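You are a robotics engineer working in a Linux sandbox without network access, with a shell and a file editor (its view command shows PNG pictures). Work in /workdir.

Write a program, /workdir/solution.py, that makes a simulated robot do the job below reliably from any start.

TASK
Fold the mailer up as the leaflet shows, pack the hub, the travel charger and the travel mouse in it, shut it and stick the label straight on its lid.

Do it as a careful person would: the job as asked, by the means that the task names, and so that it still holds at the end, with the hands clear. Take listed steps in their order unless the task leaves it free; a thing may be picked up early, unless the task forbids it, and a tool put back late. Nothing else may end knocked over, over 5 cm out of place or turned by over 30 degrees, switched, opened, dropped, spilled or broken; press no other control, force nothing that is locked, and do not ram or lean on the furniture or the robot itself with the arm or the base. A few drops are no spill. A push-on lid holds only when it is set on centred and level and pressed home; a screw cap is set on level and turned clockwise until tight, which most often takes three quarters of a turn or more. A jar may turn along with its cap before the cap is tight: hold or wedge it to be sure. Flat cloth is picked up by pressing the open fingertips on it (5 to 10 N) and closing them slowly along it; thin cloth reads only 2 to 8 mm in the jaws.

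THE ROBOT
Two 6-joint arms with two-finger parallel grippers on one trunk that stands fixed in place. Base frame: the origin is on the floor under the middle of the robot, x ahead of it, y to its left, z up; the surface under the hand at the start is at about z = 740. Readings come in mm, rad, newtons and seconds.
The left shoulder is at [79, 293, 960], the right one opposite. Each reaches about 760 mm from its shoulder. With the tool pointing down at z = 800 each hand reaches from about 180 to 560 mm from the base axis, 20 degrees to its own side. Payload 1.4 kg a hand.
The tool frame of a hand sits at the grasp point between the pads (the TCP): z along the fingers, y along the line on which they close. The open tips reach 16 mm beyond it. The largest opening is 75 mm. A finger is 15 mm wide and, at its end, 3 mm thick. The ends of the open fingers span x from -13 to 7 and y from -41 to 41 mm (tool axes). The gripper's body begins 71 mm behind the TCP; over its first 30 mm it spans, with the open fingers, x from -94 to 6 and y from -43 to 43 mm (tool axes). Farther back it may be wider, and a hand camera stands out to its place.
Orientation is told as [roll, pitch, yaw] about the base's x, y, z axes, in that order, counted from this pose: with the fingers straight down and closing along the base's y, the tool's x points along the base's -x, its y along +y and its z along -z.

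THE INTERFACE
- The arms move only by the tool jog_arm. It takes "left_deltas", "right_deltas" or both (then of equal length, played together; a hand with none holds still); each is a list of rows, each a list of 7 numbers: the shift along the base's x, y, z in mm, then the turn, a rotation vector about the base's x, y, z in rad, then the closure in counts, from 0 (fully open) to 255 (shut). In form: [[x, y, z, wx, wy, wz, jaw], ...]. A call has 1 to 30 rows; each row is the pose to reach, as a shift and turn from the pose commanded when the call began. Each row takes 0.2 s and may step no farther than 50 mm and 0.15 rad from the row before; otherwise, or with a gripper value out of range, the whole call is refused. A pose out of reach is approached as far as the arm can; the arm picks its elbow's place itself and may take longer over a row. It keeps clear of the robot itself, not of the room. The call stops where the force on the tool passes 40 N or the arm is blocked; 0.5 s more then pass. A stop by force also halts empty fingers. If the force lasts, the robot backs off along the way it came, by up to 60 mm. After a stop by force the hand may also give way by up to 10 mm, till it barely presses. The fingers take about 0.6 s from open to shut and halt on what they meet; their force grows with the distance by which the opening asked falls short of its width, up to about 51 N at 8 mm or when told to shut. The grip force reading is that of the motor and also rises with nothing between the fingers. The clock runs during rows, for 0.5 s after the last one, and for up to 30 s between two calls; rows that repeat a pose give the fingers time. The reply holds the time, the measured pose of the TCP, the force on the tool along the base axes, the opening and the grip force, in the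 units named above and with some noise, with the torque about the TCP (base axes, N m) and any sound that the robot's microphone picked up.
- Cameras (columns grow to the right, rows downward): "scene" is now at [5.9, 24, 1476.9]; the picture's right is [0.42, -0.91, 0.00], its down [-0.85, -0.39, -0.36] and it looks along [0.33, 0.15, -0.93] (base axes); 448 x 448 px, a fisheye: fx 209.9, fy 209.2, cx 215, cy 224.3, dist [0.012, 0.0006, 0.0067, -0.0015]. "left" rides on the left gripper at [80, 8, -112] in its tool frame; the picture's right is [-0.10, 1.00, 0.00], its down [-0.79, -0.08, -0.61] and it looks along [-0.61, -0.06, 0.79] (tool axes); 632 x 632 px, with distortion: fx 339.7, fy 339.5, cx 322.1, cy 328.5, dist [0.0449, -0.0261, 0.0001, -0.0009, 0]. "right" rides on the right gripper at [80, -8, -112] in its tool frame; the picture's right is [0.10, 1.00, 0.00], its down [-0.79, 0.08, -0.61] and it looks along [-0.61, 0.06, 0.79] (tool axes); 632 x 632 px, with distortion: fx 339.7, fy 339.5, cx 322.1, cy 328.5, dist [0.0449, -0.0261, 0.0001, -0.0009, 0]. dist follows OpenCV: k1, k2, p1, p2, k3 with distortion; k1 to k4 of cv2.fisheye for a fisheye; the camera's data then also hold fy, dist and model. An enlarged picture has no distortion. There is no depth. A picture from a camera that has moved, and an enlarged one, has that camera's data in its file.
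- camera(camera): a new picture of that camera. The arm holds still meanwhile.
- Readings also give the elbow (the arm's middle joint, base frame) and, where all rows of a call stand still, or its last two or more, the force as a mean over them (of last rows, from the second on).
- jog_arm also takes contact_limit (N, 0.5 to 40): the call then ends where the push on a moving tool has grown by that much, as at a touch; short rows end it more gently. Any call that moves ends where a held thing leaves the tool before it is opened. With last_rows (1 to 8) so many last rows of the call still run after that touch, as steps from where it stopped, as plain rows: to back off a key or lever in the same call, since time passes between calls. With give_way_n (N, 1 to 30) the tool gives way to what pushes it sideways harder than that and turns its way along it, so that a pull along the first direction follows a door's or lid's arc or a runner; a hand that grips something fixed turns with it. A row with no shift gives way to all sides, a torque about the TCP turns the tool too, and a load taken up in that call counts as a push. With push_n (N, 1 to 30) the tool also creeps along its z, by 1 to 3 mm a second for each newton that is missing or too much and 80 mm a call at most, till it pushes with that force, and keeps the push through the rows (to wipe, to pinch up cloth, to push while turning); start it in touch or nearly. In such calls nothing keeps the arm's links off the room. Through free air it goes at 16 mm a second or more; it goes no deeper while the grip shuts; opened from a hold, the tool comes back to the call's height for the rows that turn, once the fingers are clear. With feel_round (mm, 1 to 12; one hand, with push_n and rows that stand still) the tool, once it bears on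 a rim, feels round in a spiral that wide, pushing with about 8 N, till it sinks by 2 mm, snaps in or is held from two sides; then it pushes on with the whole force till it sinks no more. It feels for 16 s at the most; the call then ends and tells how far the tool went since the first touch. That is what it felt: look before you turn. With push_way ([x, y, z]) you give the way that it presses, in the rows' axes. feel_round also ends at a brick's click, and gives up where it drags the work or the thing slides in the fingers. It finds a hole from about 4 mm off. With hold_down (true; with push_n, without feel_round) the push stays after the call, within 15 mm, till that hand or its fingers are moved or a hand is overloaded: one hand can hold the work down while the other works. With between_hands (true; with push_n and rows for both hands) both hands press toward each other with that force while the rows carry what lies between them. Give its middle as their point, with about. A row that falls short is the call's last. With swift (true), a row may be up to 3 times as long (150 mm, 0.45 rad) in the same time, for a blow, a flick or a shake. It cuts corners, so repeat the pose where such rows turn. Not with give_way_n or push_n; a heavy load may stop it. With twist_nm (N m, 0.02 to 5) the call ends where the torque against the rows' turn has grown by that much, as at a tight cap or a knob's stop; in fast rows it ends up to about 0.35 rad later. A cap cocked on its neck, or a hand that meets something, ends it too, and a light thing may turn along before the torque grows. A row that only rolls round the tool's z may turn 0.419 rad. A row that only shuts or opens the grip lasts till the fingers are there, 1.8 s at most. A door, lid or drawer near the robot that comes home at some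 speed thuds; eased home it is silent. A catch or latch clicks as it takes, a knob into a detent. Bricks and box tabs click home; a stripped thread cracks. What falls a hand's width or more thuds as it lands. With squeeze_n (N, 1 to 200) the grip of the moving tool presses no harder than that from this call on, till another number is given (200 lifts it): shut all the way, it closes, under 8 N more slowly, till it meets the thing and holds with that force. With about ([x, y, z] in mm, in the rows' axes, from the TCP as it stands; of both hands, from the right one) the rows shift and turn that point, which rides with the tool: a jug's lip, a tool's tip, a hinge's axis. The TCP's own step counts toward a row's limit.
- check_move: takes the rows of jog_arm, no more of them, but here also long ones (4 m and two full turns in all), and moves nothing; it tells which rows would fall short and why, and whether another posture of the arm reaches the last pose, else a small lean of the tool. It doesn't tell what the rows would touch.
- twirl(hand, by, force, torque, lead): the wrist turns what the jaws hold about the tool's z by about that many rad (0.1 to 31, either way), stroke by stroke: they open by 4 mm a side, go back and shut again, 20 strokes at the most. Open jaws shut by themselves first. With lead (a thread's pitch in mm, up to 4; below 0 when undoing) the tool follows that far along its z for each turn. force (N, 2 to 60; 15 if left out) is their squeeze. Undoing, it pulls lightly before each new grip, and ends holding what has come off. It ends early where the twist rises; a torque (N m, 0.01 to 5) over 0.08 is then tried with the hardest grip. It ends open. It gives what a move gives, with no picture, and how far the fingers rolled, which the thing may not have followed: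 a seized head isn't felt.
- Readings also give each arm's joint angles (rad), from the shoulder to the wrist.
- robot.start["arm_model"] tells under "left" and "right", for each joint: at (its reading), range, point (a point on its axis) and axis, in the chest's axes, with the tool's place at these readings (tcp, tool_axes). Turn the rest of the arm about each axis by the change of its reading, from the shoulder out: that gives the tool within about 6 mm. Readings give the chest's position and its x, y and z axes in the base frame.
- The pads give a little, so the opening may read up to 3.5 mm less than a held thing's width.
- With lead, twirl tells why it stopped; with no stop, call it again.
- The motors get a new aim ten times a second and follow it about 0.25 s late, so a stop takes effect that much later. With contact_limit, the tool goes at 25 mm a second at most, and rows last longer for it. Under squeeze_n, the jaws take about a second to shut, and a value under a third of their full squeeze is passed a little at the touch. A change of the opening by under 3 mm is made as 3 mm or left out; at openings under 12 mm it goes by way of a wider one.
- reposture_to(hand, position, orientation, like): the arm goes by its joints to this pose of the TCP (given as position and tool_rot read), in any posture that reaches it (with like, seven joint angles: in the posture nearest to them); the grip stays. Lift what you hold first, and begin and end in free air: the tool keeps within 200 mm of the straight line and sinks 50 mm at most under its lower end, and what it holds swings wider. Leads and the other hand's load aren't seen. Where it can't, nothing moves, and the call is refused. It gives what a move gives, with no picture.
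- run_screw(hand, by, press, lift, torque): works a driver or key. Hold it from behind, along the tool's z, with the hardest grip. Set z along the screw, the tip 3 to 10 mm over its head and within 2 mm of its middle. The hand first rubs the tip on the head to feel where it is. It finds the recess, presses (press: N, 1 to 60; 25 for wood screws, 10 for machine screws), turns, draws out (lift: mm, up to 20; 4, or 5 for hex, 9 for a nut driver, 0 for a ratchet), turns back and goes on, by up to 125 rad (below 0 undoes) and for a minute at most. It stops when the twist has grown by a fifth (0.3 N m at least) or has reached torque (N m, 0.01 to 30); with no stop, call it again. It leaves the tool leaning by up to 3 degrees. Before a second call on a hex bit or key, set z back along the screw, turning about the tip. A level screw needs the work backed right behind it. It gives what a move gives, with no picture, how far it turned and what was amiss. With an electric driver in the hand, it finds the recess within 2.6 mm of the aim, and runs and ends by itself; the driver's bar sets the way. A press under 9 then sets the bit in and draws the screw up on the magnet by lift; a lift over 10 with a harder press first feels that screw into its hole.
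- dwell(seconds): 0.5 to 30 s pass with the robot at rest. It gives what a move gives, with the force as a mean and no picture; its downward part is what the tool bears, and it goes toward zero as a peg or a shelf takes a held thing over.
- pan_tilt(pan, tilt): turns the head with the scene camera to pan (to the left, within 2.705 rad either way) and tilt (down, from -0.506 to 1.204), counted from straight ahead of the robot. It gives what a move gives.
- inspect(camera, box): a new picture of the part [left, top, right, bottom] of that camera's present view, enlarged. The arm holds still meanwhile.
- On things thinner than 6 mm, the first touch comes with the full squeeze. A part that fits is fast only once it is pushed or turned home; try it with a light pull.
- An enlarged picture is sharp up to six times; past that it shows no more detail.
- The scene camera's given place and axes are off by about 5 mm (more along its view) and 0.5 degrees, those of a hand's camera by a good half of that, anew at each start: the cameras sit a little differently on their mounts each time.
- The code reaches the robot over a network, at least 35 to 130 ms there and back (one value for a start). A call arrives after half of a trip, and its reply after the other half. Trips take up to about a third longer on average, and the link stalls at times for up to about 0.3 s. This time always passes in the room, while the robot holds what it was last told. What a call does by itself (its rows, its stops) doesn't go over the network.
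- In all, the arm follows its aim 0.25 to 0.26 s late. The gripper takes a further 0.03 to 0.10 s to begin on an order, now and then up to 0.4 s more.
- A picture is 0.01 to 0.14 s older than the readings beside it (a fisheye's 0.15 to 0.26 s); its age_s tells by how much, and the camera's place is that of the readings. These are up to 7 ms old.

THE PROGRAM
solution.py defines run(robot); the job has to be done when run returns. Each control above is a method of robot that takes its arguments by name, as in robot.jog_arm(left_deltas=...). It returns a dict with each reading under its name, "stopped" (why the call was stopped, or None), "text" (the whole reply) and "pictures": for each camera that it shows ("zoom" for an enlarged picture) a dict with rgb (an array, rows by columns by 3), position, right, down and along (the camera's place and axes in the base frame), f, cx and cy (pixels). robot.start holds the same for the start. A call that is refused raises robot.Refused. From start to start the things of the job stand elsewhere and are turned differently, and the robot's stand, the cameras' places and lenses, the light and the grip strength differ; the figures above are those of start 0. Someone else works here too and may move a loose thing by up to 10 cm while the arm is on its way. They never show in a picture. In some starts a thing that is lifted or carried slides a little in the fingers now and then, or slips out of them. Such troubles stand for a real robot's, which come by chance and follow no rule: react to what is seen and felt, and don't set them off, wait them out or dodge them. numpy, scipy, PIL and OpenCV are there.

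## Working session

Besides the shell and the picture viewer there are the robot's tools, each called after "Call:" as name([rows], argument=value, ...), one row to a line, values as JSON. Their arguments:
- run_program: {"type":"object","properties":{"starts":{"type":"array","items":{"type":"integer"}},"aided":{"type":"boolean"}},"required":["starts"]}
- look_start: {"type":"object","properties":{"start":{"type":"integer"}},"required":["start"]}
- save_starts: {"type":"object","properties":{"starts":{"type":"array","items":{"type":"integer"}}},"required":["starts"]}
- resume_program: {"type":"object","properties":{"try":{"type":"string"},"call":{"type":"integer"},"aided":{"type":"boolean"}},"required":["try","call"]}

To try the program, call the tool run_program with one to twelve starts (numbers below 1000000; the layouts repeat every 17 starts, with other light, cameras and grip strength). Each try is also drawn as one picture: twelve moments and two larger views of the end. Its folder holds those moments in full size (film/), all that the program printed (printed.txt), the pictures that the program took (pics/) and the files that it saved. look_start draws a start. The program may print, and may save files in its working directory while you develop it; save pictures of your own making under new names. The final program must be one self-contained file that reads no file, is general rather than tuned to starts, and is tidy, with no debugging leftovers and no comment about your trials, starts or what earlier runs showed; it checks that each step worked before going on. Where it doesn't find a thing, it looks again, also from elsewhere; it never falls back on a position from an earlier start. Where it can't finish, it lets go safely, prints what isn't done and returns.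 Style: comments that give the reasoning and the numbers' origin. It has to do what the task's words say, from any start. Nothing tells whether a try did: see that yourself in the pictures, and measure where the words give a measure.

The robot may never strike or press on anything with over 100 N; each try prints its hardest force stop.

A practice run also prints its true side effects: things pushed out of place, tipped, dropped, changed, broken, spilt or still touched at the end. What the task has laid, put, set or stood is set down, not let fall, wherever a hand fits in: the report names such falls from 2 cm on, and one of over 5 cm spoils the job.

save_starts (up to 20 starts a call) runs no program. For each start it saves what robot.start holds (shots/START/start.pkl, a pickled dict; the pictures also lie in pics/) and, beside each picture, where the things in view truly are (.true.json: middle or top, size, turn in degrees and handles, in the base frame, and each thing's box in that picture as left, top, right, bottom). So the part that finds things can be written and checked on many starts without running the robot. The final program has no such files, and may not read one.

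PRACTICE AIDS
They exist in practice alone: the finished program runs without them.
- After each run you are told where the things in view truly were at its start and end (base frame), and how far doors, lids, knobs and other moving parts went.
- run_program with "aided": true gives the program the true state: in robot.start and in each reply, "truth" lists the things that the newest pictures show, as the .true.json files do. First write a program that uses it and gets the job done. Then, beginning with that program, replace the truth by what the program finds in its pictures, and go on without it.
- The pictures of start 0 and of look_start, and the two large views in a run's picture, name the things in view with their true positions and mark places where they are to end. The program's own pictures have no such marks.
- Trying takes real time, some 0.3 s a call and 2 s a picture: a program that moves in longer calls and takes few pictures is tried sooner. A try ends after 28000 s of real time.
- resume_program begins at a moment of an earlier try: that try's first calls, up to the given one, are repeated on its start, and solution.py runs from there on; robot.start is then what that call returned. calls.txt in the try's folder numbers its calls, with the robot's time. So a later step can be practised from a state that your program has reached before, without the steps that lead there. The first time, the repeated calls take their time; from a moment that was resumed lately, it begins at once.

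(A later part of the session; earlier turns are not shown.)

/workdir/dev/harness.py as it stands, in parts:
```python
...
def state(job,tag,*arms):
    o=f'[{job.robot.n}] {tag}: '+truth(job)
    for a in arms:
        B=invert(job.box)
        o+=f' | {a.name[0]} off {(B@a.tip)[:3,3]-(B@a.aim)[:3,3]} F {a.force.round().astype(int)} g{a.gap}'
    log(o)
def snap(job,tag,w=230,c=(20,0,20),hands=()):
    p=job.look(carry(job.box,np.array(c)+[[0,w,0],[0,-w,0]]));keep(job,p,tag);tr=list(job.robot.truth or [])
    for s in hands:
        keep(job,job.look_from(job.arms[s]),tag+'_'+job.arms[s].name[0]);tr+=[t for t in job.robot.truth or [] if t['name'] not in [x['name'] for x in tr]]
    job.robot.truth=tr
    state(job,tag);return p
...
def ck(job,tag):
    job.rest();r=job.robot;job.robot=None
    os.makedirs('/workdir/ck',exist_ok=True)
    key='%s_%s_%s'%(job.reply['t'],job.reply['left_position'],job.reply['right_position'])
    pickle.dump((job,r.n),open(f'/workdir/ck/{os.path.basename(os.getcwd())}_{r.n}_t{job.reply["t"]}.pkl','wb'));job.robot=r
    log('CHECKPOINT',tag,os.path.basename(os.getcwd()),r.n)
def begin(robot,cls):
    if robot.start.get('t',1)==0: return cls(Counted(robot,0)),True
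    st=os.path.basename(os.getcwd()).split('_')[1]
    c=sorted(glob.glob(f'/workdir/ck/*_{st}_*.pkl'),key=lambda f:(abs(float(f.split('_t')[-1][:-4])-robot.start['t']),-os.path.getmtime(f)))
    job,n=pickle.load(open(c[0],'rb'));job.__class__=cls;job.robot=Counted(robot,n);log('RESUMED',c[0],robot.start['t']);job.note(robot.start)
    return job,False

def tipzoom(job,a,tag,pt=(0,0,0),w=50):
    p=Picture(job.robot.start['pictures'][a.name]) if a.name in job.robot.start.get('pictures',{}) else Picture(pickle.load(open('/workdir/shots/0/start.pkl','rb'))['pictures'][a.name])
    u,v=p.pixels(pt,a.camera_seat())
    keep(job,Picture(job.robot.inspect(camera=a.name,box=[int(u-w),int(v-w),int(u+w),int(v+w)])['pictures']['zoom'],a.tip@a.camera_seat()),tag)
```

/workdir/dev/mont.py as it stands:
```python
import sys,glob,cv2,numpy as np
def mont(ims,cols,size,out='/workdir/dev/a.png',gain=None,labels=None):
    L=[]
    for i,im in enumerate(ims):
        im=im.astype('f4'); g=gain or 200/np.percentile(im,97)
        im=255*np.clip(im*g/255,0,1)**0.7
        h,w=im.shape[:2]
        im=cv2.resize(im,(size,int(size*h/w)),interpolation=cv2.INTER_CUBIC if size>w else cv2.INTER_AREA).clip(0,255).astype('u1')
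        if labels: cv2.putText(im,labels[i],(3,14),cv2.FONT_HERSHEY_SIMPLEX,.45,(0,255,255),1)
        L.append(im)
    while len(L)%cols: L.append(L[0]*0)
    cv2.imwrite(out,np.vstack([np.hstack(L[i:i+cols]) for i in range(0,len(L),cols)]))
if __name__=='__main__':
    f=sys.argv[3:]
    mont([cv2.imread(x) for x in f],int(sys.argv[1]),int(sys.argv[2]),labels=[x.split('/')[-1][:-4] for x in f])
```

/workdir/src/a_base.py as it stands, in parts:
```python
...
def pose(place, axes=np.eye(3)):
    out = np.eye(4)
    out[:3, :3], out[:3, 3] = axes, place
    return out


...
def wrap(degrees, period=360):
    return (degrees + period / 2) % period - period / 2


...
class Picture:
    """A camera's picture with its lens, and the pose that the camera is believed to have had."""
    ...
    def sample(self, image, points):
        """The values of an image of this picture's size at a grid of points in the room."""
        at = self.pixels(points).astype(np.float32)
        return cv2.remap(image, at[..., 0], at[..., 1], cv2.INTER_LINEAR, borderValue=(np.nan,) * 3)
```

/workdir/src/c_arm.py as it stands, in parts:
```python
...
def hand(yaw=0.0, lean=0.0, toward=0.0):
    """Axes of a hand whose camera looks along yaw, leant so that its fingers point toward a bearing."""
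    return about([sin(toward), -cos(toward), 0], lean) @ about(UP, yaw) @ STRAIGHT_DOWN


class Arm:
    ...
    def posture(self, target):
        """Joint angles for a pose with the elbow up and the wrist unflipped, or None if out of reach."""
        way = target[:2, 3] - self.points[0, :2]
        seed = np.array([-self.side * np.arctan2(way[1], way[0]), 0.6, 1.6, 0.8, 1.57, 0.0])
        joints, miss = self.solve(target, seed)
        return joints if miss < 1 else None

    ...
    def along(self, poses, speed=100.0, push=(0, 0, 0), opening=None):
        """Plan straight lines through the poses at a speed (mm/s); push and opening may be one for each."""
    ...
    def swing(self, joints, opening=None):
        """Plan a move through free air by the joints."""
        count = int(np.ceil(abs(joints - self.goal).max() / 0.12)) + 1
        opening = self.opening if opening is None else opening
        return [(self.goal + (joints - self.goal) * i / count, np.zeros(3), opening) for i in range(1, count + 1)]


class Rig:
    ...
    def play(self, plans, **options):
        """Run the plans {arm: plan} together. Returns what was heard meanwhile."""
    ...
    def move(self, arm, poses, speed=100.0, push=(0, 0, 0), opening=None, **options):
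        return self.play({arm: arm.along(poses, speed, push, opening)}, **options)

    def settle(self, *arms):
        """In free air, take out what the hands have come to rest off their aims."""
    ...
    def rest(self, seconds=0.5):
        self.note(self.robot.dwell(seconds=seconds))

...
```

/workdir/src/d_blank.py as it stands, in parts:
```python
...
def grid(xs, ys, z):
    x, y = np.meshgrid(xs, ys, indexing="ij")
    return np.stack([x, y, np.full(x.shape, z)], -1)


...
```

```bash
cd /workdir && cat src/d_blank.py src/e_job.py dev/harness.py solution.py dev/show.sh
```

```text
# ---------------------------------------------------------------- the flat blank as a gauge
# The blank's outline is large, flat and known, so a picture of it tells where the camera was.

CELL = 4.0                          # the table is mapped in cells of this size, over the arms' reach
MAP_X, MAP_Y = np.arange(120, 800, CELL), np.arange(-680, 600, CELL)
# Logarithms of red/blue and red/green of the brown card, over those of the grey table.
CARD_TINT = np.array([0.52, 0.20])
# The corner of each open fingertip that is topmost in the hand camera's picture.
FINGER_ENDS = np.array([[5.5, -39.7, -0.3], [5.5, 39.7, -0.3]])


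def grid(xs, ys, z):
    x, y = np.meshgrid(xs, ys, indexing="ij")
    return np.stack([x, y, np.full(x.shape, z)], -1)


def tints(logs):
    return np.stack([logs[..., 0] - logs[..., 2], logs[..., 0] - logs[..., 1]], -1)


def spot_blank(picture):
    """(x, y, heading) of the blank to a cell and a few degrees, and how much of it was seen."""
    tint = tints(picture.sample(picture.logs(), grid(MAP_X, MAP_Y, TABLE_Z)))
    middle = tint[(MAP_X > 320) & (MAP_X < 680)][:, abs(MAP_Y + 50) < 450].reshape(-1, 2)
    tint -= np.nanpercentile(middle, 35, axis=0)
    card = (np.linalg.norm((tint - CARD_TINT) / [0.28, 0.10], axis=-1) < 1).astype(np.float32)
    reach = int(310 / CELL)
    card = cv2.copyMakeBorder(card, reach, reach, reach, reach, cv2.BORDER_CONSTANT)
    best = (0.0, None)
    for heading in range(-180, 180, 3):
        corners = OUTLINE @ about(UP, heading)[:2, :2].T / CELL + reach
        shape = cv2.fillPoly(np.zeros((2 * reach + 1,) * 2, np.float32), [corners[:, ::-1].round().astype(np.int32)], 1)
        # Card just outside the outline counts against a place.
        score = cv2.matchTemplate(card, (2 * shape - cv2.dilate(shape, np.ones((9, 9)))) / shape.sum(), cv2.TM_CCORR)
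        i, j = np.unravel_index(score.argmax(), score.shape)
        if score[i, j] > best[0]:
            best = (score[i, j], np.array([MAP_X[i], MAP_Y[j], heading]))
    return best[1], best[0]


def find_outline(picture, logs, camera, reach):
    """Outline points of the blank, the pixels within reach where brown turns to grey, and the normals."""
    points, normals = edge_points(OUTLINE, 6.0)
    # Of a cut edge that faces the camera it is the lower rim that borders on the table.
    points[:, 2] = np.where(np.sum((camera[:3, 3] - points) * normals, 1) > 0, 0, CARD)
    at = picture.pixels(points, camera)
    along = picture.pixels(points + np.cross(UP, normals), camera) - at
    across = unit(np.c_[-along[:, 1], along[:, 0]])
    steps = np.arange(-reach - 4, reach + 4.1, 0.5)
    lines = np.moveaxis(at[:, None] + across[:, None] * steps[:, None], -1, 0)[::-1]
    brown = map_coordinates(logs[..., 0] - logs[..., 2], lines, order=1, cval=np.nan)
    light = map_coordinates(logs[..., 1], lines, order=1)
    kernel = -np.arange(-8, 9) * np.exp(-np.arange(-8, 9) ** 2 / 12.5)
    drop = np.nan_to_num(sliding_window_view(brown, 17, 1) @ (kernel / kernel[:8].sum()))
    drop[light[:, 16:] < light[:, :-16] - 0.35] = 0         # that is the edge of a dark finger
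    rows, top = np.arange(len(at)), drop.argmax(1).clip(1, drop.shape[1] - 2)
    before, peak, after = (drop[rows, top + k] for k in (-1, 0, 1))
    fine = 0.5 * (before - after) / (before - 2 * peak + after - 1e-9)
    good = (peak > 0.15) & (abs(fine) <= 0.6) & (before > 0) & (after > 0)
    # In the logarithms a blurred edge lies 0.3 pixels inside the card.
    found = at + across * (steps[top + 8] + fine / 2 + 0.3)[:, None]
    return points[good], found[good], across[good]


def fit_outline(picture, camera_for, spread, reaches):
    """Fit the numbers that camera_for turns into the camera's pose in the blank's frame.

    Returns them with the covariance of that pose, or None if the outline wasn't found."""
    logs, spread = picture.logs(), np.asarray(spread, float)
    numbers = np.zeros(len(spread))
    for reach in reaches:
        points, found, across = find_outline(picture, logs, camera_for(numbers), reach)
        if len(points) < 70:                                # of some 250
            return None

        def misses(camera):
            return np.sum((picture.pixels(points, camera) - found) * across, 1)
        numbers = least_squares(lambda x: np.r_[misses(camera_for(x)), x / spread * reach ** 2 / 200], numbers,
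                                loss="cauchy", f_scale=reach / 5, x_scale=spread, ftol=1e-4).x
    camera = camera_for(numbers)
    if np.median(abs(misses(camera))) > 0.6:
        return None
    slopes = np.array([(misses(camera @ nudge(step)) - misses(camera)) / 1e-4 for step in 1e-4 * np.eye(6)])
    return numbers, np.linalg.inv(slopes @ slopes.T) * 0.5 ** 2


def finger_end(picture, near):
    """The pixel at the top of the dark fingertip near the given one; None against a dark ground."""
    zoom, half = 4, 16
    left, top = int(near[0]) - half, int(near[1]) - half
    patch = picture.rgb[top:top + 2 * half + 8, left:left + 2 * half].mean(-1)
    patch = cv2.resize(patch, None, fx=zoom, fy=zoom, interpolation=cv2.INTER_CUBIC)
    dark, light = np.percentile(patch[-8 * zoom:], 10), np.percentile(patch, 60)
    if light < 1.6 * dark:
        return None
    _, blobs, stats, _ = cv2.connectedComponentsWithStats((patch < (dark + light) / 2).astype(np.uint8))
    finger = 1 + stats[1:, cv2.CC_STAT_AREA].argmax()
    row = stats[finger, cv2.CC_STAT_TOP]
    columns = np.nonzero(blobs[row:row + 3 * zoom] == finger)[1]
    return np.array([left + (columns.mean() + 0.5) / zoom, top + row / zoom]) - 0.5 if row else None


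def sight_blank(arm, picture, blank):
    """Learn about an arm's errors from its camera's picture of the blank, which lies at a known pose."""
    ends = [finger_end(picture, near) for near in picture.pixels(FINGER_ENDS, arm.camera_seat())]
    if all(end is not None for end in ends):
        arm.finger_ends.append(ends)
    guess = invert(blank) @ picture.frame
    # At first the camera may be off by 8 degrees, which is 48 pixels.
    reaches = (50, 40, 30, 20, 10, 5, 3, 3) if len(arm.sightings) < 3 else (20, 10, 5, 3, 3)
    fit = fit_outline(picture, lambda x: guess @ nudge(x), [10, 10, 10, 0.08, 0.08, 0.08], reaches)
    if fit is None:
        return False
    # The model of the arm is itself good to 0.3 mm and a thousandth of a rad.
    weights = np.linalg.cholesky(np.linalg.inv(fit[1] + np.diag([0.3] * 3 + [0.001] * 3) ** 2)).T
    arm.sightings.append((arm.joints - arm.slack, invert(blank @ guess @ nudge(fit[0])), weights))

    def misses(errors):
        seat, out = arm.camera_seat(errors), [(errors - USUAL) / SPREAD]
        for joints, into_camera, weight in arm.sightings:
            off = into_camera @ arm.tip_at(joints, errors) @ seat
            out.append(weight @ np.r_[off[:3, 3], off[2, 1], off[0, 2], off[1, 0]])
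        if arm.finger_ends:
            out.append((picture.pixels(FINGER_ENDS, seat) - np.median(arm.finger_ends, 0)).ravel() / 0.3)
        return np.concatenate(out)
    arm.errors = least_squares(misses, arm.errors, loss="soft_l1", f_scale=2, x_scale=SPREAD, ftol=1e-3).x
    return True


# ---------------------------------------------------------------- the job

# (yaw, lean, toward) of the right hand for its pictures of the blank; the left one mirrors them.
# They span the postures in which the hands then work.
GAUGE_VIEWS = [(20, 10, 40), (-45, 20, 40), (-20, 35, 90), (45, 40, 80), (95, 30, 100), (135, 15, 60),
               (80, 30, 10), (10, 35, 0)]


def mirrored(side, yaw, lean=0.0, toward=0.0):
    """Axes given for the right hand, for the hand of either side."""
    return hand(-side * yaw, lean, -side * toward)


class Bench(Rig):
    """Finding the blank and gauging the arms by it."""

    def __init__(self, robot):
        super().__init__(robot)
        self.place = None               # x, y and heading of the mailer

    @property
    def box(self):
        return on_table(*self.place)

    def park(self, *arms):
        self.play({arm: arm.swing(PARKED, FULL_OPENING) for arm in arms})

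    def overview(self):
        return self.look(grid(MAP_X[[15, -1]], MAP_Y[[15, -5]], TABLE_Z).reshape(-1, 3))

    def look_at_blank(self):
        return self.look(carry(self.box, np.c_[OUTLINE * 1.1, np.zeros(len(OUTLINE))]))

    def gauge_head(self):
        """Find the blank, and correct the head camera's height and tilt so that it lies flat on the table."""
        self.place, seen = spot_blank(self.overview())
        if seen < 0.6:
            return False
        picture = self.look_at_blank()

        def head(x):
            return pose(picture.told[:3, 3] + x[3] * UP, turn([x[4], x[5], 0]) @ picture.told[:3, :3])
        fit = fit_outline(picture, lambda x: invert(on_table(*(self.place + x[:3]))) @ head(x),
                          [20, 20, 5, 8, 0.01, 0.01], (14, 8, 4, 3, 3))
        if fit is not None:
            self.place, self.head.frame = self.place + fit[0][:3], head(fit[0])
        return fit is not None

    def find_blank(self):
        """Measure where the flat blank lies now, and return how far that is from where it was."""
        before = self.place
        for anew in (False, True, True):
            if anew:
                place, seen = spot_blank(self.overview())
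                self.place = place if seen > 0.4 else before
            picture = self.look_at_blank()
            fit = fit_outline(picture, lambda x: invert(on_table(*(self.place + x))) @ picture.frame,
                              [30, 30, 10], (20, 12, 6, 3, 3))
            if fit is not None:
                self.place = self.place + fit[0]
                return np.hypot(np.linalg.norm(self.place[:2] - before[:2]), 3 * wrap(self.place[2] - before[2]))
        raise Stuck("the blank can't be found")

    def gauge_arm(self, arm, views):
        """Show the blank to a hand's camera from several sides."""
        middle = carry(self.box, [50, 0, 0])
        for view in views:
            axes = mirrored(arm.side, *view)
            # The fingers leave the picture free around 20 degrees off the tool's axis.
            sight = axes @ [-sin(20), 0, cos(20)]
            place = middle - 320 * sight - axes @ arm.camera_seat()[:3, 3]
            place = np.clip(place, [230, -300, TABLE_Z + 130], [520, 300, TABLE_Z + 220])
            home = np.r_[arm.points[0, :2] + [250, -arm.side * 150], place[2]]
            for share in (0, 0.25, 0.5, 0.75):
                joints = arm.posture(pose(place + share * (home - place), axes))
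                if joints is not None:
                    plan = arm.swing(joints, FULL_OPENING)
                    self.play({arm: plan + plan[-1:] * 3})
                    sight_blank(arm, self.look_from(arm), self.box)
                    break

"""dev only: loads src/*.py, adds checkpoints + logging"""
import glob,os,pickle,time,sys
for f in sorted(glob.glob('/workdir/src/*.py')): exec(compile(open(f).read(),f,'exec'))
np.set_printoptions(precision=1,suppress=True,linewidth=200)
SH={'front wall':'F','back wall':'B','lid':'lid','tuck flap':'tuck','left front ear':'LFe','right front ear':'RFe','left back ear':'LBe','right back ear':'RBe','left outer wall':'Lo','left wall top':'Lt','left inner wall':'Li','right outer wall':'Ro','right wall top':'Rt','right inner wall':'Ri','left lid wing':'Lw','right lid wing':'Rw'}
def log(*a):
    with open('log.txt','a') as f: print(*a,file=f)
class Counted:
    def __init__(s,r,n): s._r=r;s.n=n;s.Refused=r.Refused;s.start=r.start;s.truth=r.start.get('truth');s.t=r.start.get('t');s.calls=[]
    def __getattr__(s,k):
        def f(**kw):
            r=getattr(s._r,k)(**kw);s.n+=1;s.truth=r.get('truth',s.truth);s.t=r.get('t',s.t)
            for l in r['text'].split('\n'):
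                if 'sound' in l or 'heard' in l or 'stop' in l or 'short' in l: log('   #',s.n,l)
            return r
        return f
def truth(job):
    o=[]
    for t in job.robot.truth or []:
        n=t['name']
        if n=='mailer': o.insert(0,'box %d,%d,%d'%tuple(t['centre'])+f" h{wrap(t['yaw']+90):.0f}"+(f" TILT {t['tilt']}" if t['tilt'] else ''))
        elif 'now' in t and n[7:] in SH and abs(t['now'])>.9: o.append(f"{SH[n[7:]]}={t['now']:.0f}")
    return ' '.join(o[:1]+sorted(o[1:]))
def state(job,tag,*arms):
    o=f'[{job.robot.n}] {tag}: '+truth(job)
    for a in arms:
        B=invert(job.box)
        o+=f' | {a.name[0]} off {(B@a.tip)[:3,3]-(B@a.aim)[:3,3]} F {a.force.round().astype(int)} g{a.gap}'
    log(o)
def snap(job,tag,w=230,c=(20,0,20),hands=()):
    p=job.look(carry(job.box,np.array(c)+[[0,w,0],[0,-w,0]]));keep(job,p,tag);tr=list(job.robot.truth or [])
    for s in hands:
        keep(job,job.look_from(job.arms[s]),tag+'_'+job.arms[s].name[0]);tr+=[t for t in job.robot.truth or [] if t['name'] not in [x['name'] for x in tr]]
    job.robot.truth=tr
    state(job,tag);return p
def keep(job,p,tag):
    os.makedirs('snaps',exist_ok=True);n=f'snaps/{job.robot.n:04d}_{tag}'
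    cv2.imwrite(n+'.png',p.rgb[...,::-1])
    pickle.dump(dict(data={k:v for k,v in p.data.items() if k!='rgb'},frame=p.frame,truth=job.robot.truth,place=job.place,folds=dict(getattr(job,'folds',{})),arms={s:dict(joints=a.joints,slack=a.slack,errors=a.errors,gap=a.gap,goal=a.goal) for s,a in job.arms.items()}),open(n+'.pkl','wb'))
def ck(job,tag):
    job.rest();r=job.robot;job.robot=None
    os.makedirs('/workdir/ck',exist_ok=True)
    key='%s_%s_%s'%(job.reply['t'],job.reply['left_position'],job.reply['right_position'])
    pickle.dump((job,r.n),open(f'/workdir/ck/{os.path.basename(os.getcwd())}_{r.n}_t{job.reply["t"]}.pkl','wb'));job.robot=r
    log('CHECKPOINT',tag,os.path.basename(os.getcwd()),r.n)
def begin(robot,cls):
    if robot.start.get('t',1)==0: return cls(Counted(robot,0)),True
    st=os.path.basename(os.getcwd()).split('_')[1]
    c=sorted(glob.glob(f'/workdir/ck/*_{st}_*.pkl'),key=lambda f:(abs(float(f.split('_t')[-1][:-4])-robot.start['t']),-os.path.getmtime(f)))
    job,n=pickle.load(open(c[0],'rb'));job.__class__=cls;job.robot=Counted(robot,n);log('RESUMED',c[0],robot.start['t']);job.note(robot.start)
    return job,False

def tipzoom(job,a,tag,pt=(0,0,0),w=50):
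    p=Picture(job.robot.start['pictures'][a.name]) if a.name in job.robot.start.get('pictures',{}) else Picture(pickle.load(open('/workdir/shots/0/start.pkl','rb'))['pictures'][a.name])
    u,v=p.pixels(pt,a.camera_seat())
    keep(job,Picture(job.robot.inspect(camera=a.name,box=[int(u-w),int(v-w),int(u+w),int(v+w)])['pictures']['zoom'],a.tip@a.camera_seat()),tag)
import sys;sys.path.insert(0,'/workdir/dev')
from harness import *
def run(robot):
    j,fresh=begin(robot,Bench);L,R=j.arms[LEFT],j.arms[RIGHT]
    L.trim=np.zeros(3);R.trim=np.zeros(3)
    def at(p,ax,pt=(0,0,0)): return j.box@pose(np.array(p,float)-ax@np.array(pt,float),ax)
    hl=hand(20,10,-60);H=at([25,70,CARD],hl)
    ax=hand(90,40,0);op=30;pt=(0,op/2,0)
    j.play({L:L.swing(L.posture(pose([0,0,80])@H),0),R:R.swing(R.posture(at([-122,-45,80],ax,pt)),op)})
    j.play({L:L.along([pose([0,0,10])@H])});j.settle(L)
    j.play({L:L.along([H,H],30,[(0,0,0),(0,0,-14)])})
    for lean,down,depth in [(40,3,6),(20,3,6),(55,3,6),(10,3,6),(40,4,14)]:
        ax=hand(90,lean,0);z0=3*sin(lean)
        j.move(R,[at([-122,-45,10],ax,pt)]);j.settle(R)
        j.move(R,[at([-122,-45,z0-down],ax,pt)],30);state(j,f'{lean} down',R)
        j.move(R,[at([-113.4+depth,-45,z0-down],ax,pt)],15);state(j,'butt',R);tipzoom(j,R,'butt',pt,35)
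        j.move(R,[at([-113.4+depth+1,-45,z0+6],ax,pt)],15);tipzoom(j,R,'up',pt,35);state(j,'up',R)
        j.move(R,[at([-113.4+depth+2,-45,z0+12],ax,pt)],15);state(j,'up',R)
        j.move(R,[at([-128,-45,12],ax,pt)]);state(j,'off')
#!/bin/bash
# show.sh [cols size [glob [run]]]: log + montage of snaps of the newest run
cd /workdir; r=${4:-$(ls -d runs/* | tail -1)}; echo $r; cat $r/log.txt | tr -s ' '; python3 dev/mont.py ${1:-4} ${2:-380} $r/snaps/${3:-*}.png; date
```

```bash
cd /workdir && ls runs runs/008_start1 runs/011_start1 start0/pics; cat runs/011_start1/log.txt | tr -s ' '; python3 -c "
import json
for t in json.load(open('shots/1/pics/000_scene.true.json')): print(t)
" 2>/dev/null | cut -c1-400 || ls shots/1 shots/1/pics
```

```text
runs:
002_start1
003_start7
004_start7
005_start0
005_start11
006_start24
008_start1
009_start1
010_start1
011_start1

runs/008_start1:
calls.txt
film
film.png
log.txt
pics
printed.txt
solution.py

runs/011_start1:
calls.txt
film
film.png
log.txt
pics
printed.txt
snaps
solution.py

start0/pics:
000_left.json
000_left.png
000_right.json
000_right.png
000_scene.json
000_scene.png
RESUMED /workdir/ck/008_start1_44_t72.7.pkl 72.7
[51] 40 down: box 419,37,741 h-1 | r off [ 0.5 -0.8 0.7] F [-1 0 4] g29.6
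[52] butt: box 419,37,741 h-1 | r off [-6.4 -1. 0.2] F [-11 0 13] g29.9
[55] up: box 420,37,741 h0 | r off [-2.8 -1.3 -4.1] F [ 1 2 -1] g29.9
[56] up: box 420,37,741 h0 | r off [-1.8 -0.2 -3.4] F [ 1 2 -2] g29.9
[57] off: box 420,37,741 h0
[60] 20 down: box 420,37,741 h0 | r off [-0.7 -0.3 1.1] F [0 3 4] g29.6
[61] butt: box 420,37,741 h0 | r off [-12.6 -1.9 -0.1] F [-7 0 8] g30.2
[64] up: box 420,37,741 h0 | r off [-2.9 0.8 -1.6] F [ 1 2 -2] g29.9
[65] up: box 420,37,741 h0 | r off [-3. 0.4 -3.8] F [ 0 1 -1] g29.9
[66] off: box 420,37,741 h0
 # 67 right hand out of reach, approached as far as the arm can: row 6 (row 6: the arm would meet the robot's body; short by 1.0 mm and 0.07 rad)
 # 69 right hand out of reach, approached as far as the arm can: row 2 (row 2: the arm would meet the robot's body; short by 8.0 mm and 0.0 rad)
[69] 55 down: box 420,37,741 h0 | r off [-0.3 -0.6 6.9] F [0 0 1] g29.9
[70] butt: box 420,37,741 h0 | r off [-1.2 -1.2 7.6] F [-1 -1 1] g29.9
[73] up: box 420,37,741 h0 | r off [-1.3 -0.6 5.2] F [ 0 0 -2] g29.9
[74] up: box 420,37,741 h0 | r off [-0.6 -0.8 6.3] F [ 0 -1 -2] g29.9
[75] off: box 420,37,741 h0
[79] 10 down: box 419,37,741 h0 | r off [-0.1 -0.2 0.8] F [-1 0 2] g29.9
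[80] butt: box 419,37,741 h0 | r off [-6.3 -1.3 1. ] F [-3 -1 3] g29.6
[83] up: box 419,37,741 h0 | r off [-1.2 0.7 -2.8] F [ 1 2 -1] g29.9
[84] up: box 419,37,741 h0 | r off [-1.9 0.5 -4. ] F [ 0 -1 -2] g29.9
[85] off: box 419,37,741 h0
[89] 40 down: box 419,37,741 h0 | r off [ 0.2 -0.1 1.7] F [ 0 -1 2] g29.9
[90] butt: box 419,37,741 h0 | r off [-8. -1.7 0.4] F [-7 -1 6] g29.9
[93] up: box 420,37,741 h0 | r off [-2.6 0.2 -1. ] F [ 0 0 -1] g29.9
[94] up: box 420,37,741 h0 | r off [-0.9 0.7 -1.4] F [-1 0 0] g29.9
[95] off: box 420,37,741 h0
time_s
things
```

View /workdir/start0/pics/000_scene.png

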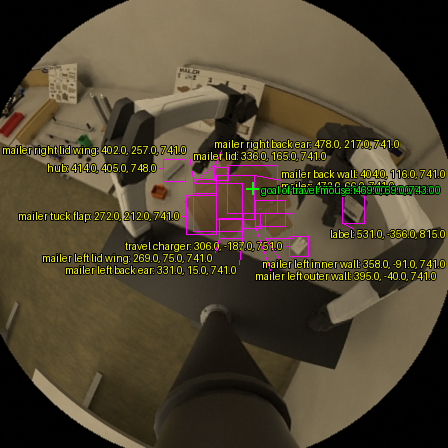

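View /workdir/runs/011_start1/film.png

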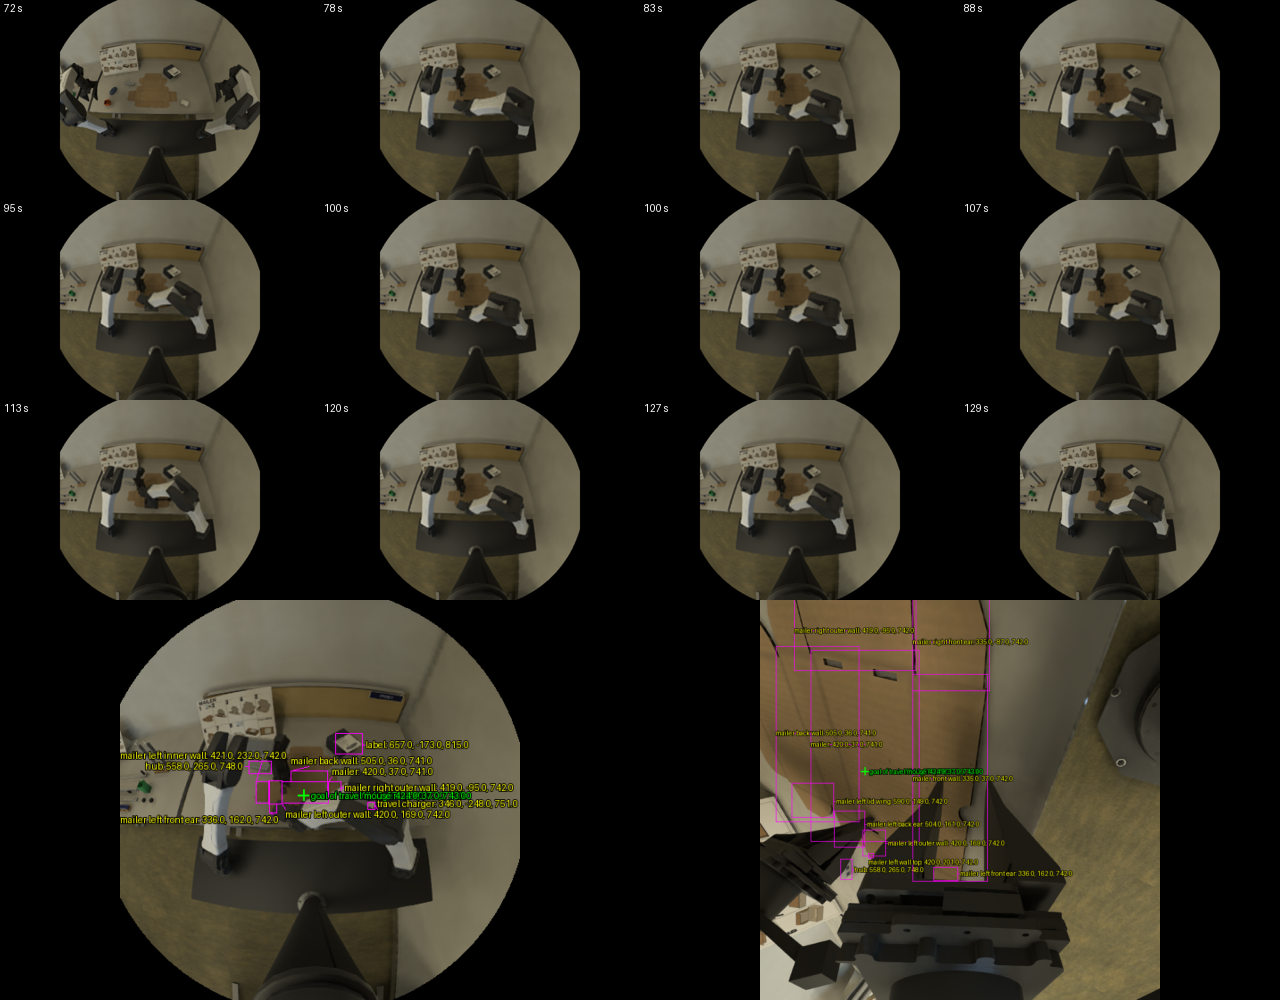

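```bash
cd /workdir && python3 -c "
import json
for t in json.load(open('shots/1/pics/000_scene.true.json'))['things']: print(t)
" | cut -c1-330
```

```text
{'name': 'mailer', 'centre': [419.0, 37.0, 741.0], 'size': [206.0, 113.0, 3.0], 'yaw': -91.0, 'tilt': 0, 'foot_top_z': [740.0, 743.0], 'box': [215, 215, 271, 253]}
{'name': 'hub', 'centre': [558.0, 265.0, 748.0], 'size': [105.0, 34.0, 17.0], 'yaw': -106.0, 'tilt': 0, 'foot_top_z': [740.0, 757.0]}
{'name': 'mailer inside', 'top': [423.0, 37.0, 743.0], 'size': [162.0, 86.0], 'yaw': -91.0}
{'name': 'travel charger', 'centre': [346.0, -248.0, 751.0], 'size': [44.0, 64.0, 22.0], 'yaw': -26.0, 'tilt': 0, 'foot_top_z': [740.0, 762.0], 'box': [299, 260, 319, 280]}
{'name': 'travel mouse', 'centre': [473.0, 427.0, 752.0], 'size': [55.0, 95.0, 23.0], 'yaw': -119.0, 'tilt': 0, 'foot_top_z': [740.0, 763.0], 'box': [153, 189, 172, 206]}
{'name': 'label', 'centre': [657.0, -173.0, 815.0], 'size': [102.0, 91.0, 0.0], 'yaw': -52.0, 'tilt': 0, 'foot_top_z': [814.0, 816.0], 'box': [291, 187, 305, 203]}
{'name': 'mailer right front ear', 'centre': [333.0, -86.0, 741.0], 'handles': [[337.0, -106.0, 741.0]], 'moves': 'turns', 'axis': [-1.0, 0.01, 0.0], 'pivot': [331.0, -61.0, 741.0], 'now': -0.0, 'shut_open': [90.0, 0.0], 'box': [261, 254, 277, 268]}
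{'name': 'mailer right wall top', 'centre': [416.0, -127.0, 741.0], 'moves': 'turns', 'axis': [-1.0, 0.01, 0.0], 'pivot': [416.0, -123.0, 741.0], 'now': 0.0, 'shut_open': [90.0, 0.0]}
{'name': 'mailer right outer wall', 'centre': [417.0, -95.0, 741.0], 'moves': 'turns', 'axis': [-1.0, 0.01, 0.0], 'pivot': [417.0, -66.0, 741.0], 'now': -0.0, 'shut_open': [90.0, 0.0], 'box': [265, 229, 282, 259]}
{'name': 'mailer right inner wall', 'centre': [416.0, -158.0, 741.0], 'handles': [[416.0, -178.0, 741.0]], 'moves': 'turns', 'axis': [-1.0, 0.01, 0.0], 'pivot': [416.0, -130.0, 741.0], 'now': 0.0, 'shut_open': [90.0, 0.0], 'box': [280, 235, 299, 262]}
{'name': 'mailer left front ear', 'centre': [337.0, 163.0, 741.0], 'handles': [[341.0, 183.0, 741.0]], 'moves': 'turns', 'axis': [1.0, -0.01, 0.0], 'pivot': [334.0, 138.0, 741.0], 'now': -0.0, 'shut_open': [90.0, 0.0], 'box': [200, 234, 215, 250]}
{'name': 'mailer front wall', 'centre': [334.0, 39.0, 741.0], 'moves': 'turns', 'axis': [0.01, 1.0, 0.0], 'pivot': [362.0, 38.0, 741.0], 'now': 0.0, 'shut_open': [90.0, 0.0], 'box': [210, 238, 265, 267]}
{'name': 'mailer left outer wall', 'centre': [421.0, 169.0, 741.0], 'moves': 'turns', 'axis': [1.0, -0.01, 0.0], 'pivot': [420.0, 141.0, 741.0], 'now': -0.0, 'shut_open': [90.0, 0.0], 'box': [201, 210, 224, 237]}
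{'name': 'mailer left wall top', 'centre': [421.0, 201.0, 741.0], 'moves': 'turns', 'axis': [1.0, -0.01, 0.0], 'pivot': [421.0, 198.0, 741.0], 'now': 0.0, 'shut_open': [90.0, 0.0]}
{'name': 'mailer left inner wall', 'centre': [421.0, 232.0, 741.0], 'handles': [[422.0, 253.0, 741.0]], 'moves': 'turns', 'axis': [1.0, -0.01, 0.0], 'pivot': [421.0, 204.0, 741.0], 'now': 0.0, 'shut_open': [90.0, 0.0], 'box': [188, 208, 210, 232]}
{'name': 'mailer right back ear', 'centre': [500.0, -89.0, 741.0], 'handles': [[496.0, -108.0, 741.0]], 'moves': 'turns', 'axis': [-1.0, 0.01, 0.0], 'pivot': [503.0, -64.0, 741.0], 'now': 0.0, 'shut_open': [90.0, 0.0], 'box': [271, 219, 281, 232]}
```

```bash
cd /workdir && cat >> dev/harness.py <<'EOF'

def ang(job,name):
    for t in job.robot.truth or []:
        if t['name']=='mailer '+name: return t['now']
    return float('nan')
def tplace(job):
    for t in job.robot.truth or []:
        if t['name']=='mailer': return np.array([*t['centre'][:2],wrap(t['yaw']+90)])
EOF
cat > solution.py <<'EOF'
import sys;sys.path.insert(0,'/workdir/dev')
from harness import *
def run(robot):
    j,fresh=begin(robot,Bench);L,R=j.arms[LEFT],j.arms[RIGHT]
    L.trim=np.zeros(3);R.trim=np.zeros(3)
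    snap(j,'s')
    def at(p,ax,pt=(0,0,0)): return j.box@pose(np.array(p,float)-ax@np.array(pt,float),ax)
    hl=hand(20,10,-60);H=at([25,45,CARD],hl)
    ax=hand(90,10,0);op=30;pt=(0,op/2,0);Y=-45
    j.play({L:L.swing(L.posture(pose([0,0,80])@H),0),R:R.swing(R.posture(at([-122,Y,80],ax,pt)),op)})
    j.play({L:L.along([pose([0,0,10])@H])});j.settle(L)
    j.play({L:L.along([H,H],30,[(0,0,0),(0,0,-24)])});state(j,'hold',L)
    ok=False
    for f in (6,12):
      for lean in (10,25,40):
        ax=hand(90,lean,0);z0=3*sin(lean)
        j.move(R,[at([-117,Y,10],ax,pt)]);j.settle(R)
        j.move(R,[at([-117,Y,z0],ax,pt)]*2,30,[(0,0,0),(0,0,-2)]);state(j,f'{f} {lean} down',R)
        j.move(R,[at([-113.4,Y,z0],ax,pt)],15,(f,0,-2));state(j,'butt',R)
        for a in (4,8,14,22):
            j.move(R,[at([-56.5-57*cos(a),Y,z0+57*sin(a)],ax,pt)],15,(f,0,0));state(j,f'up {a}',R)
        if ang(j,'front wall')>6: ok=True;break
        j.move(R,[at([-128,Y,25],ax,pt)]);state(j,'off')
      if ok:break
    tipzoom(j,R,'up',pt,60);snap(j,'e')
    j.move(R,[R.aim]);j.move(R,[at([-135,Y,25],ax,pt)]);state(j,'off');j.rest(3);state(j,'3s')
EOF
```

```text
(no output)
```

Call:
resume_program(try="008_start1", call=44, aided=true)

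```text
start 1: the program ran to its end; ended at 146 s after 63 calls; force stops 0; side effects: kit box is still touched; picture: runs/012_start1/film.png
truly, at the start (base frame, mm): mailer middle [419.0, 37.0, 741.0], turned -91.0 degrees; hub middle [558.0, 265.0, 748.0], turned -106.0 degrees; mailer inside top [423.0, 37.0, 743.0], turned -91.0 degrees; travel charger middle [346.0, -248.0, 751.0], turned -26.0 degrees; travel mouse middle [473.0, 427.0, 752.0], turned -119.0 degrees; label middle [657.0, -173.0, 815.0], turned -52.0 degrees; mailer right front ear middle [333.0, -86.0, 741.0], turned to -0.0 degrees (shut 90.0, open 0.0); mailer right wall top middle [416.0, -127.0, 741.0], turned to 0.0 degrees (shut 90.0, open 0.0); mailer right outer wall middle [417.0, -95.0, 741.0], turned to -0.0 degrees (shut 90.0, open 0.0); mailer right inner wall middle [416.0, -158.0, 741.0], turned to 0.0 degrees (shut 90.0, open 0.0); mailer left front ear middle [337.0, 163.0, 741.0], turned to -0.0 degrees (shut 90.0, open 0.0); mailer front wall middle [334.0, 39.0, 741.0], turned to 0.0 degrees (shut 90.0, open 0.0); mailer left outer wall middle [421.0, 169.0, 741.0], turned to -0.0 degrees (shut 90.0, open 0.0); mailer left wall top middle [421.0, 201.0, 741.0], turned to 0.0 degrees (shut 90.0, open 0.0); mailer left inner wall middle [421.0, 232.0, 741.0], turned to 0.0 degrees (shut 90.0, open 0.0); mailer right back ear middle [500.0, -89.0, 741.0], turned to 0.0 degrees (shut 90.0, open 0.0)
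truly, at the end (base frame, mm): mailer middle [405.0, 33.0, 741.0], turned -88.0 degrees; hub middle [558.0, 265.0, 748.0], turned -106.0 degrees; mailer inside top [409.0, 33.0, 743.0], turned -88.0 degrees; travel mouse middle [473.0, 427.0, 752.0], turned -119.0 degrees; label middle [657.0, -173.0, 815.0], turned -52.0 degrees; mailer front wall middle [320.0, 30.0, 742.0], turned to -0.0 degrees (shut 90.0, open 0.0); mailer back wall middle [490.0, 35.0, 742.0], turned to 0.0 degrees (shut 90.0, open 0.0); mailer left outer wall middle [402.0, 165.0, 742.0], turned to 0.0 degrees (shut 90.0, open 0.0); mailer left back ear middle [486.0, 160.0, 742.0], turned to 0.0 degrees (shut 90.0, open 0.0); mailer right front ear middle [325.0, -94.0, 742.0], turned to 0.0 degrees (shut 90.0, open 0.0); mailer left wall top middle [401.0, 196.0, 742.0], turned to -0.0 degrees (shut 90.0, open 0.0); mailer left front ear middle [318.0, 155.0, 742.0], turned to 0.0 degrees (shut 90.0, open 0.0); mailer left inner wall middle [400.0, 228.0, 742.0], turned to -0.0 degrees (shut 90.0, open 0.0); mailer lid middle [574.0, 37.0, 742.0], turned to -0.0 degrees (shut 90.0, open 0.0); mailer right outer wall middle [409.0, -99.0, 742.0], turned to 0.0 degrees (shut 90.0, open 0.0); mailer left lid wing middle [572.0, 150.0, 742.0], turned to 0.0 degrees (shut 90.0, open 0.0)
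truly, parts that move: mailer right front ear turns from 90 (shut) to 0 (open) degrees: -0 at the start, -0 to -0 on the way, 0 at the end; mailer right wall top turns from 90 (shut) to 0 (open) degrees: 0 at the start, 0 to 0 on the way, -0 at the end; mailer right outer wall turns from 90 (shut) to 0 (open) degrees: -0 at the start, -0 to -0 on the way, 0 at the end; mailer right inner wall turns from 90 (shut) to 0 (open) degrees: 0 at the start, 0 to 0 on the way, 0 at the end; mailer left front ear turns from 90 (shut) to 0 (open) degrees: -0 at the start, -0 to -0 on the way, 0 at the end; mailer front wall turns from 90 (shut) to 0 (open) degrees: 0 at the start, 0 to 2.1 on the way, -0 at the end; mailer left outer wall turns from 90 (shut) to 0 (open) degrees: -0 at the start, -0 to -0 on the way, 0 at the end; mailer left wall top turns from 90 (shut) to 0 (open) degrees: 0 at the start, 0 to 0 on the way, -0 at the end
```

```bash
cd /workdir && dev/show.sh 3 450
```

```text
runs/012_start1
RESUMED /workdir/ck/008_start1_44_t72.7.pkl 72.7
[45] s: box 419,37,741 h-1
[49] hold: box 419,37,741 h-1 | l off [-3.8 2.9 -6.6] F [ 2 0 27] g0.0
[52] 6 10 down: box 419,37,741 h-1 | r off [-0.1 0. -1.5] F [ 0 -1 1] g29.9
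[53] butt: box 419,37,741 h-1 | r off [ 3. 0.2 -0.1] F [-6 -2 1] g30.2
[54] up 4: box 419,37,741 h-1 F=2 | r off [ 3. 0.1 -1.8] F [-3 3 -3] g30.2
[55] up 8: box 419,37,741 h-1 F=1 | r off [15.4 1.3 2.1] F [ 2 2 -1] g29.9
[56] up 14: box 419,37,741 h-1 F=1 | r off [15.5 0.4 0.4] F [-1 -1 -4] g29.9
[57] up 22: box 419,37,741 h-1 F=1 | r off [11.9 -4.3 -1. ] F [-1 0 -4] g29.9
[58] off: box 419,37,741 h-1 F=1
[62] 6 25 down: box 419,37,741 h-1 F=1 | r off [-2. -1.5 -0.8] F [ 0 -1 1] g29.9
[63] butt: box 419,37,741 h-1 F=1 | r off [10.6 2.4 5.5] F [0 1 0] g29.9
[64] up 4: box 419,37,741 h-1 F=1 | r off [11.7 1.5 6.5] F [ 2 2 -1] g29.9
[65] up 8: box 419,37,741 h-1 F=1 | r off [12.5 1.4 6.4] F [ 1 2 -1] g29.9
[66] up 14: box 419,37,741 h-1 F=1 | r off [12.8 2. 6. ] F [ 0 0 -2] g29.9
[67] up 22: box 419,37,741 h-1 F=1 | r off [12.4 1.8 6.4] F [-1 2 -2] g29.9
[68] off: box 419,37,741 h-1 F=1
[71] 6 40 down: box 419,37,741 h-1 F=1 | r off [-1.6 -0.7 -1.4] F [0 0 1] g29.9
[72] butt: box 419,37,741 h-1 F=1 | r off [4.9 0.2 4.5] F [ 0 -1 0] g29.9
[73] up 4: box 419,37,741 h-1 F=1 | r off [6.8 1.2 5.3] F [-1 -2 -1] g29.9
[74] up 8: box 419,37,741 h-1 F=1 | r off [7.8 1.8 6. ] F [ 1 0 -2] g29.9
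[75] up 14: box 419,37,741 h-1 F=1 | r off [8. 1.6 6.4] F [ 1 0 -1] g29.9
[76] up 22: box 419,37,741 h-1 F=1 | r off [8.9 0.6 5.9] F [ 0 1 -1] g29.9
[77] off: box 419,37,741 h-1 F=1
[79] 12 10 down: box 419,37,741 h-1 F=1 | r off [-1.3 -0.3 -0.6] F [-2 -4 2] g29.9
[80] butt: box 421,37,741 h0 | r off [26. 3.7 8. ] F [ 0 -2 0] g29.9
[81] up 4: box 421,37,741 h0 | r off [29.7 3.7 6.4] F [ 2 4 -5] g29.9
[82] up 8: box 421,37,741 h0 | r off [29.3 3.7 3.9] F [ 5 6 -12] g29.9
[83] up 14: box 418,36,741 h1 | r off [27.4 -0.7 1.3] F [ 4 5 -15] g29.9
[84] up 22: box 413,35,741 h1 | r off [21.6 -4.7 -1.2] F [ -1 2 -15] g29.9
[85] off: box 405,33,741 h2
[87] 12 25 down: box 405,33,741 h2 | r off [ 0.4 -0.5 0.6] F [0 1 4] g29.6
[88] butt: box 405,33,741 h2 | r off [24.3 3.4 12.7] F [1 1 0] g29.9
[89] up 4: box 405,33,741 h2 | r off [27.2 4.8 13.3] F [ 0 0 -1] g29.9
[90] up 8: box 405,33,741 h2 | r off [26.6 4.9 13.8] F [ 1 2 -1] g29.9
[91] up 14: box 405,33,741 h2 | r off [25.8 3.6 13.4] F [ 0 1 -1] g29.9
[92] up 22: box 405,33,741 h2 | r off [23.9 0.9 11.4] F [-1 0 -3] g29.6
[93] off: box 405,33,741 h2
[96] 12 40 down: box 405,33,741 h2 | r off [ 0. -1.3 -0. ] F [-1 0 3] g29.6
[97] butt: box 405,33,741 h2 | r off [15.6 -0.2 11.5] F [ 0 1 -1] g29.9
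[98] up 4: box 405,33,741 h2 | r off [18.3 1.3 13.9] F [ 0 1 -1] g29.9
[99] up 8: box 405,33,741 h2 | r off [17.8 0.7 13.3] F [ 0 -1 -1] g29.9
[100] up 14: box 405,33,741 h2 | r off [17.5 0.3 13.1] F [-1 0 -1] g29.9
[101] up 22: box 405,33,741 h2 | r off [17.8 -0.1 14.2] F [ 0 0 -2] g29.9
[102] off: box 405,33,741 h2
[104] e: box 405,33,741 h2
[106] off: box 405,33,741 h2
[107] 3s: box 405,33,741 h2
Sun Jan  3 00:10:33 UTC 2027
```

```bash
cd /workdir && cat > dev/edge.py <<'EOF'
import sys;sys.path.insert(0,'/workdir/dev')
from harness import *
import json
f=sorted(glob.glob('runs/008_start1/pics/*scene.png'))
print(f[:5],len(f))
d=json.load(open(f[1][:-4]+'.json'));print(d)
d['rgb']=cv2.imread(f[1])[...,::-1]
p=Picture(d)
out=[]
for z in (740,890):
    g=grid(np.arange(800,-100,-2.),np.arange(600,-600,-2.),z)
    im=np.nan_to_num(p.sample(p.rgb.astype(np.float32),g)).astype(np.uint8)[...,::-1].copy()
    for x in range(0,800,100): cv2.putText(im,str(x),(2,(800-x)//2+4),0,.4,(0,255,255));cv2.line(im,(30,(800-x)//2),(600,(800-x)//2),(0,255,255),1) if x<400 else 0
    out.append(im)
cv2.imwrite('dev/a.png',np.hstack(out))
EOF
python3 dev/edge.py
```

```text
['runs/008_start1/pics/000_scene.png', 'runs/008_start1/pics/007_scene.png'] 2
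{'position': [18.9, -0.0, 1483.0], 'right': [-0.0004, -1.0, 0.0], 'down': [-0.8905, 0.0004, -0.455], 'along': [0.455, -0.0002, -0.8905], 'f': 209.9, 'cx': 215.0, 'cy': 224.3, 'fy': 209.2, 'dist': [0.012, 0.0006, 0.0067, -0.0015], 'model': 'fisheye', 'age_s': 0.237}
```

View /workdir/dev/a.png

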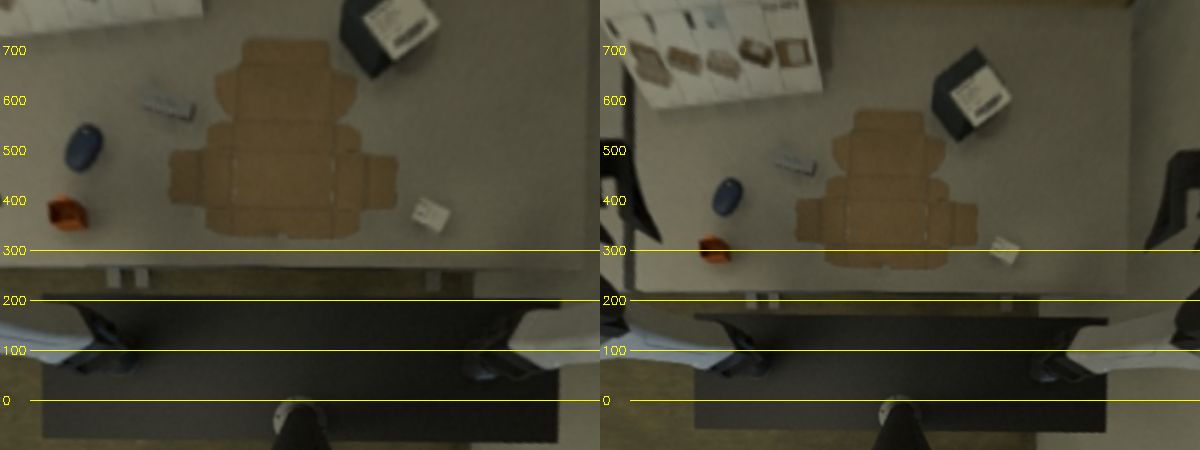

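```bash
cd /workdir && cat > solution.py <<'EOF'
import sys;sys.path.insert(0,'/workdir/dev')
from harness import *
def run(robot):
    j,fresh=begin(robot,Bench);L,R=j.arms[LEFT],j.arms[RIGHT]
    L.trim=np.zeros(3);R.trim=np.zeros(3)
    snap(j,'s')
    def at(p,ax,pt=(0,0,0)): return j.box@pose(np.array(p,float)-ax@np.array(pt,float),ax)
    hl=hand(0,25,-80);H=at([10,40,CARD],hl)
    ax=hand(90,10,0);op=20;pt=(0,op/2,0);Y=-50
    j.play({L:L.swing(L.posture(pose([0,0,80])@H),0),R:R.swing(R.posture(at([-122,Y,80],ax,pt)),op)})
    j.play({L:L.along([pose([0,0,10])@H])});j.settle(L)
    j.play({L:L.along([H,H],30,[(0,0,0),(0,0,-22)])});state(j,'hold',L)
    ok=False
    for lean,f,sp in [(8,7,60),(8,7,60),(8,7,60),(0,7,60),(0,7,60),(15,7,60),(8,11,60),(8,11,120)]:
        ax=hand(90,lean,0);z0=3*sin(lean)
        j.place=tplace(j)
        j.move(R,[at([-117,Y,10],ax,pt)]);j.settle(R)
        j.move(R,[at([-117,Y,z0],ax,pt)]*2,30,[(0,0,0),(0,0,-3)])
        j.move(R,[at([-113.4,Y,z0],ax,pt)],15,(f,0,-3));state(j,f'{lean} {f} {sp} butt {ang(j,"front wall")}',R)
        j.move(R,[at([-56.5-57*cos(a),Y,z0+57*sin(a)],ax,pt) for a in (14,)],sp,(f,0,0));state(j,f'up {ang(j,"front wall")}',R)
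        j.move(R,[at([-128,Y,15],ax,pt)]);state(j,f'off {ang(j,"front wall")}')
        if ang(j,'front wall')>5: ok=True;break
    tipzoom(j,R,'up',pt,60);snap(j,'e')
    j.rest(3);state(j,'3s');ck(j,'lifted')
EOF
```

```text
(no output)
```

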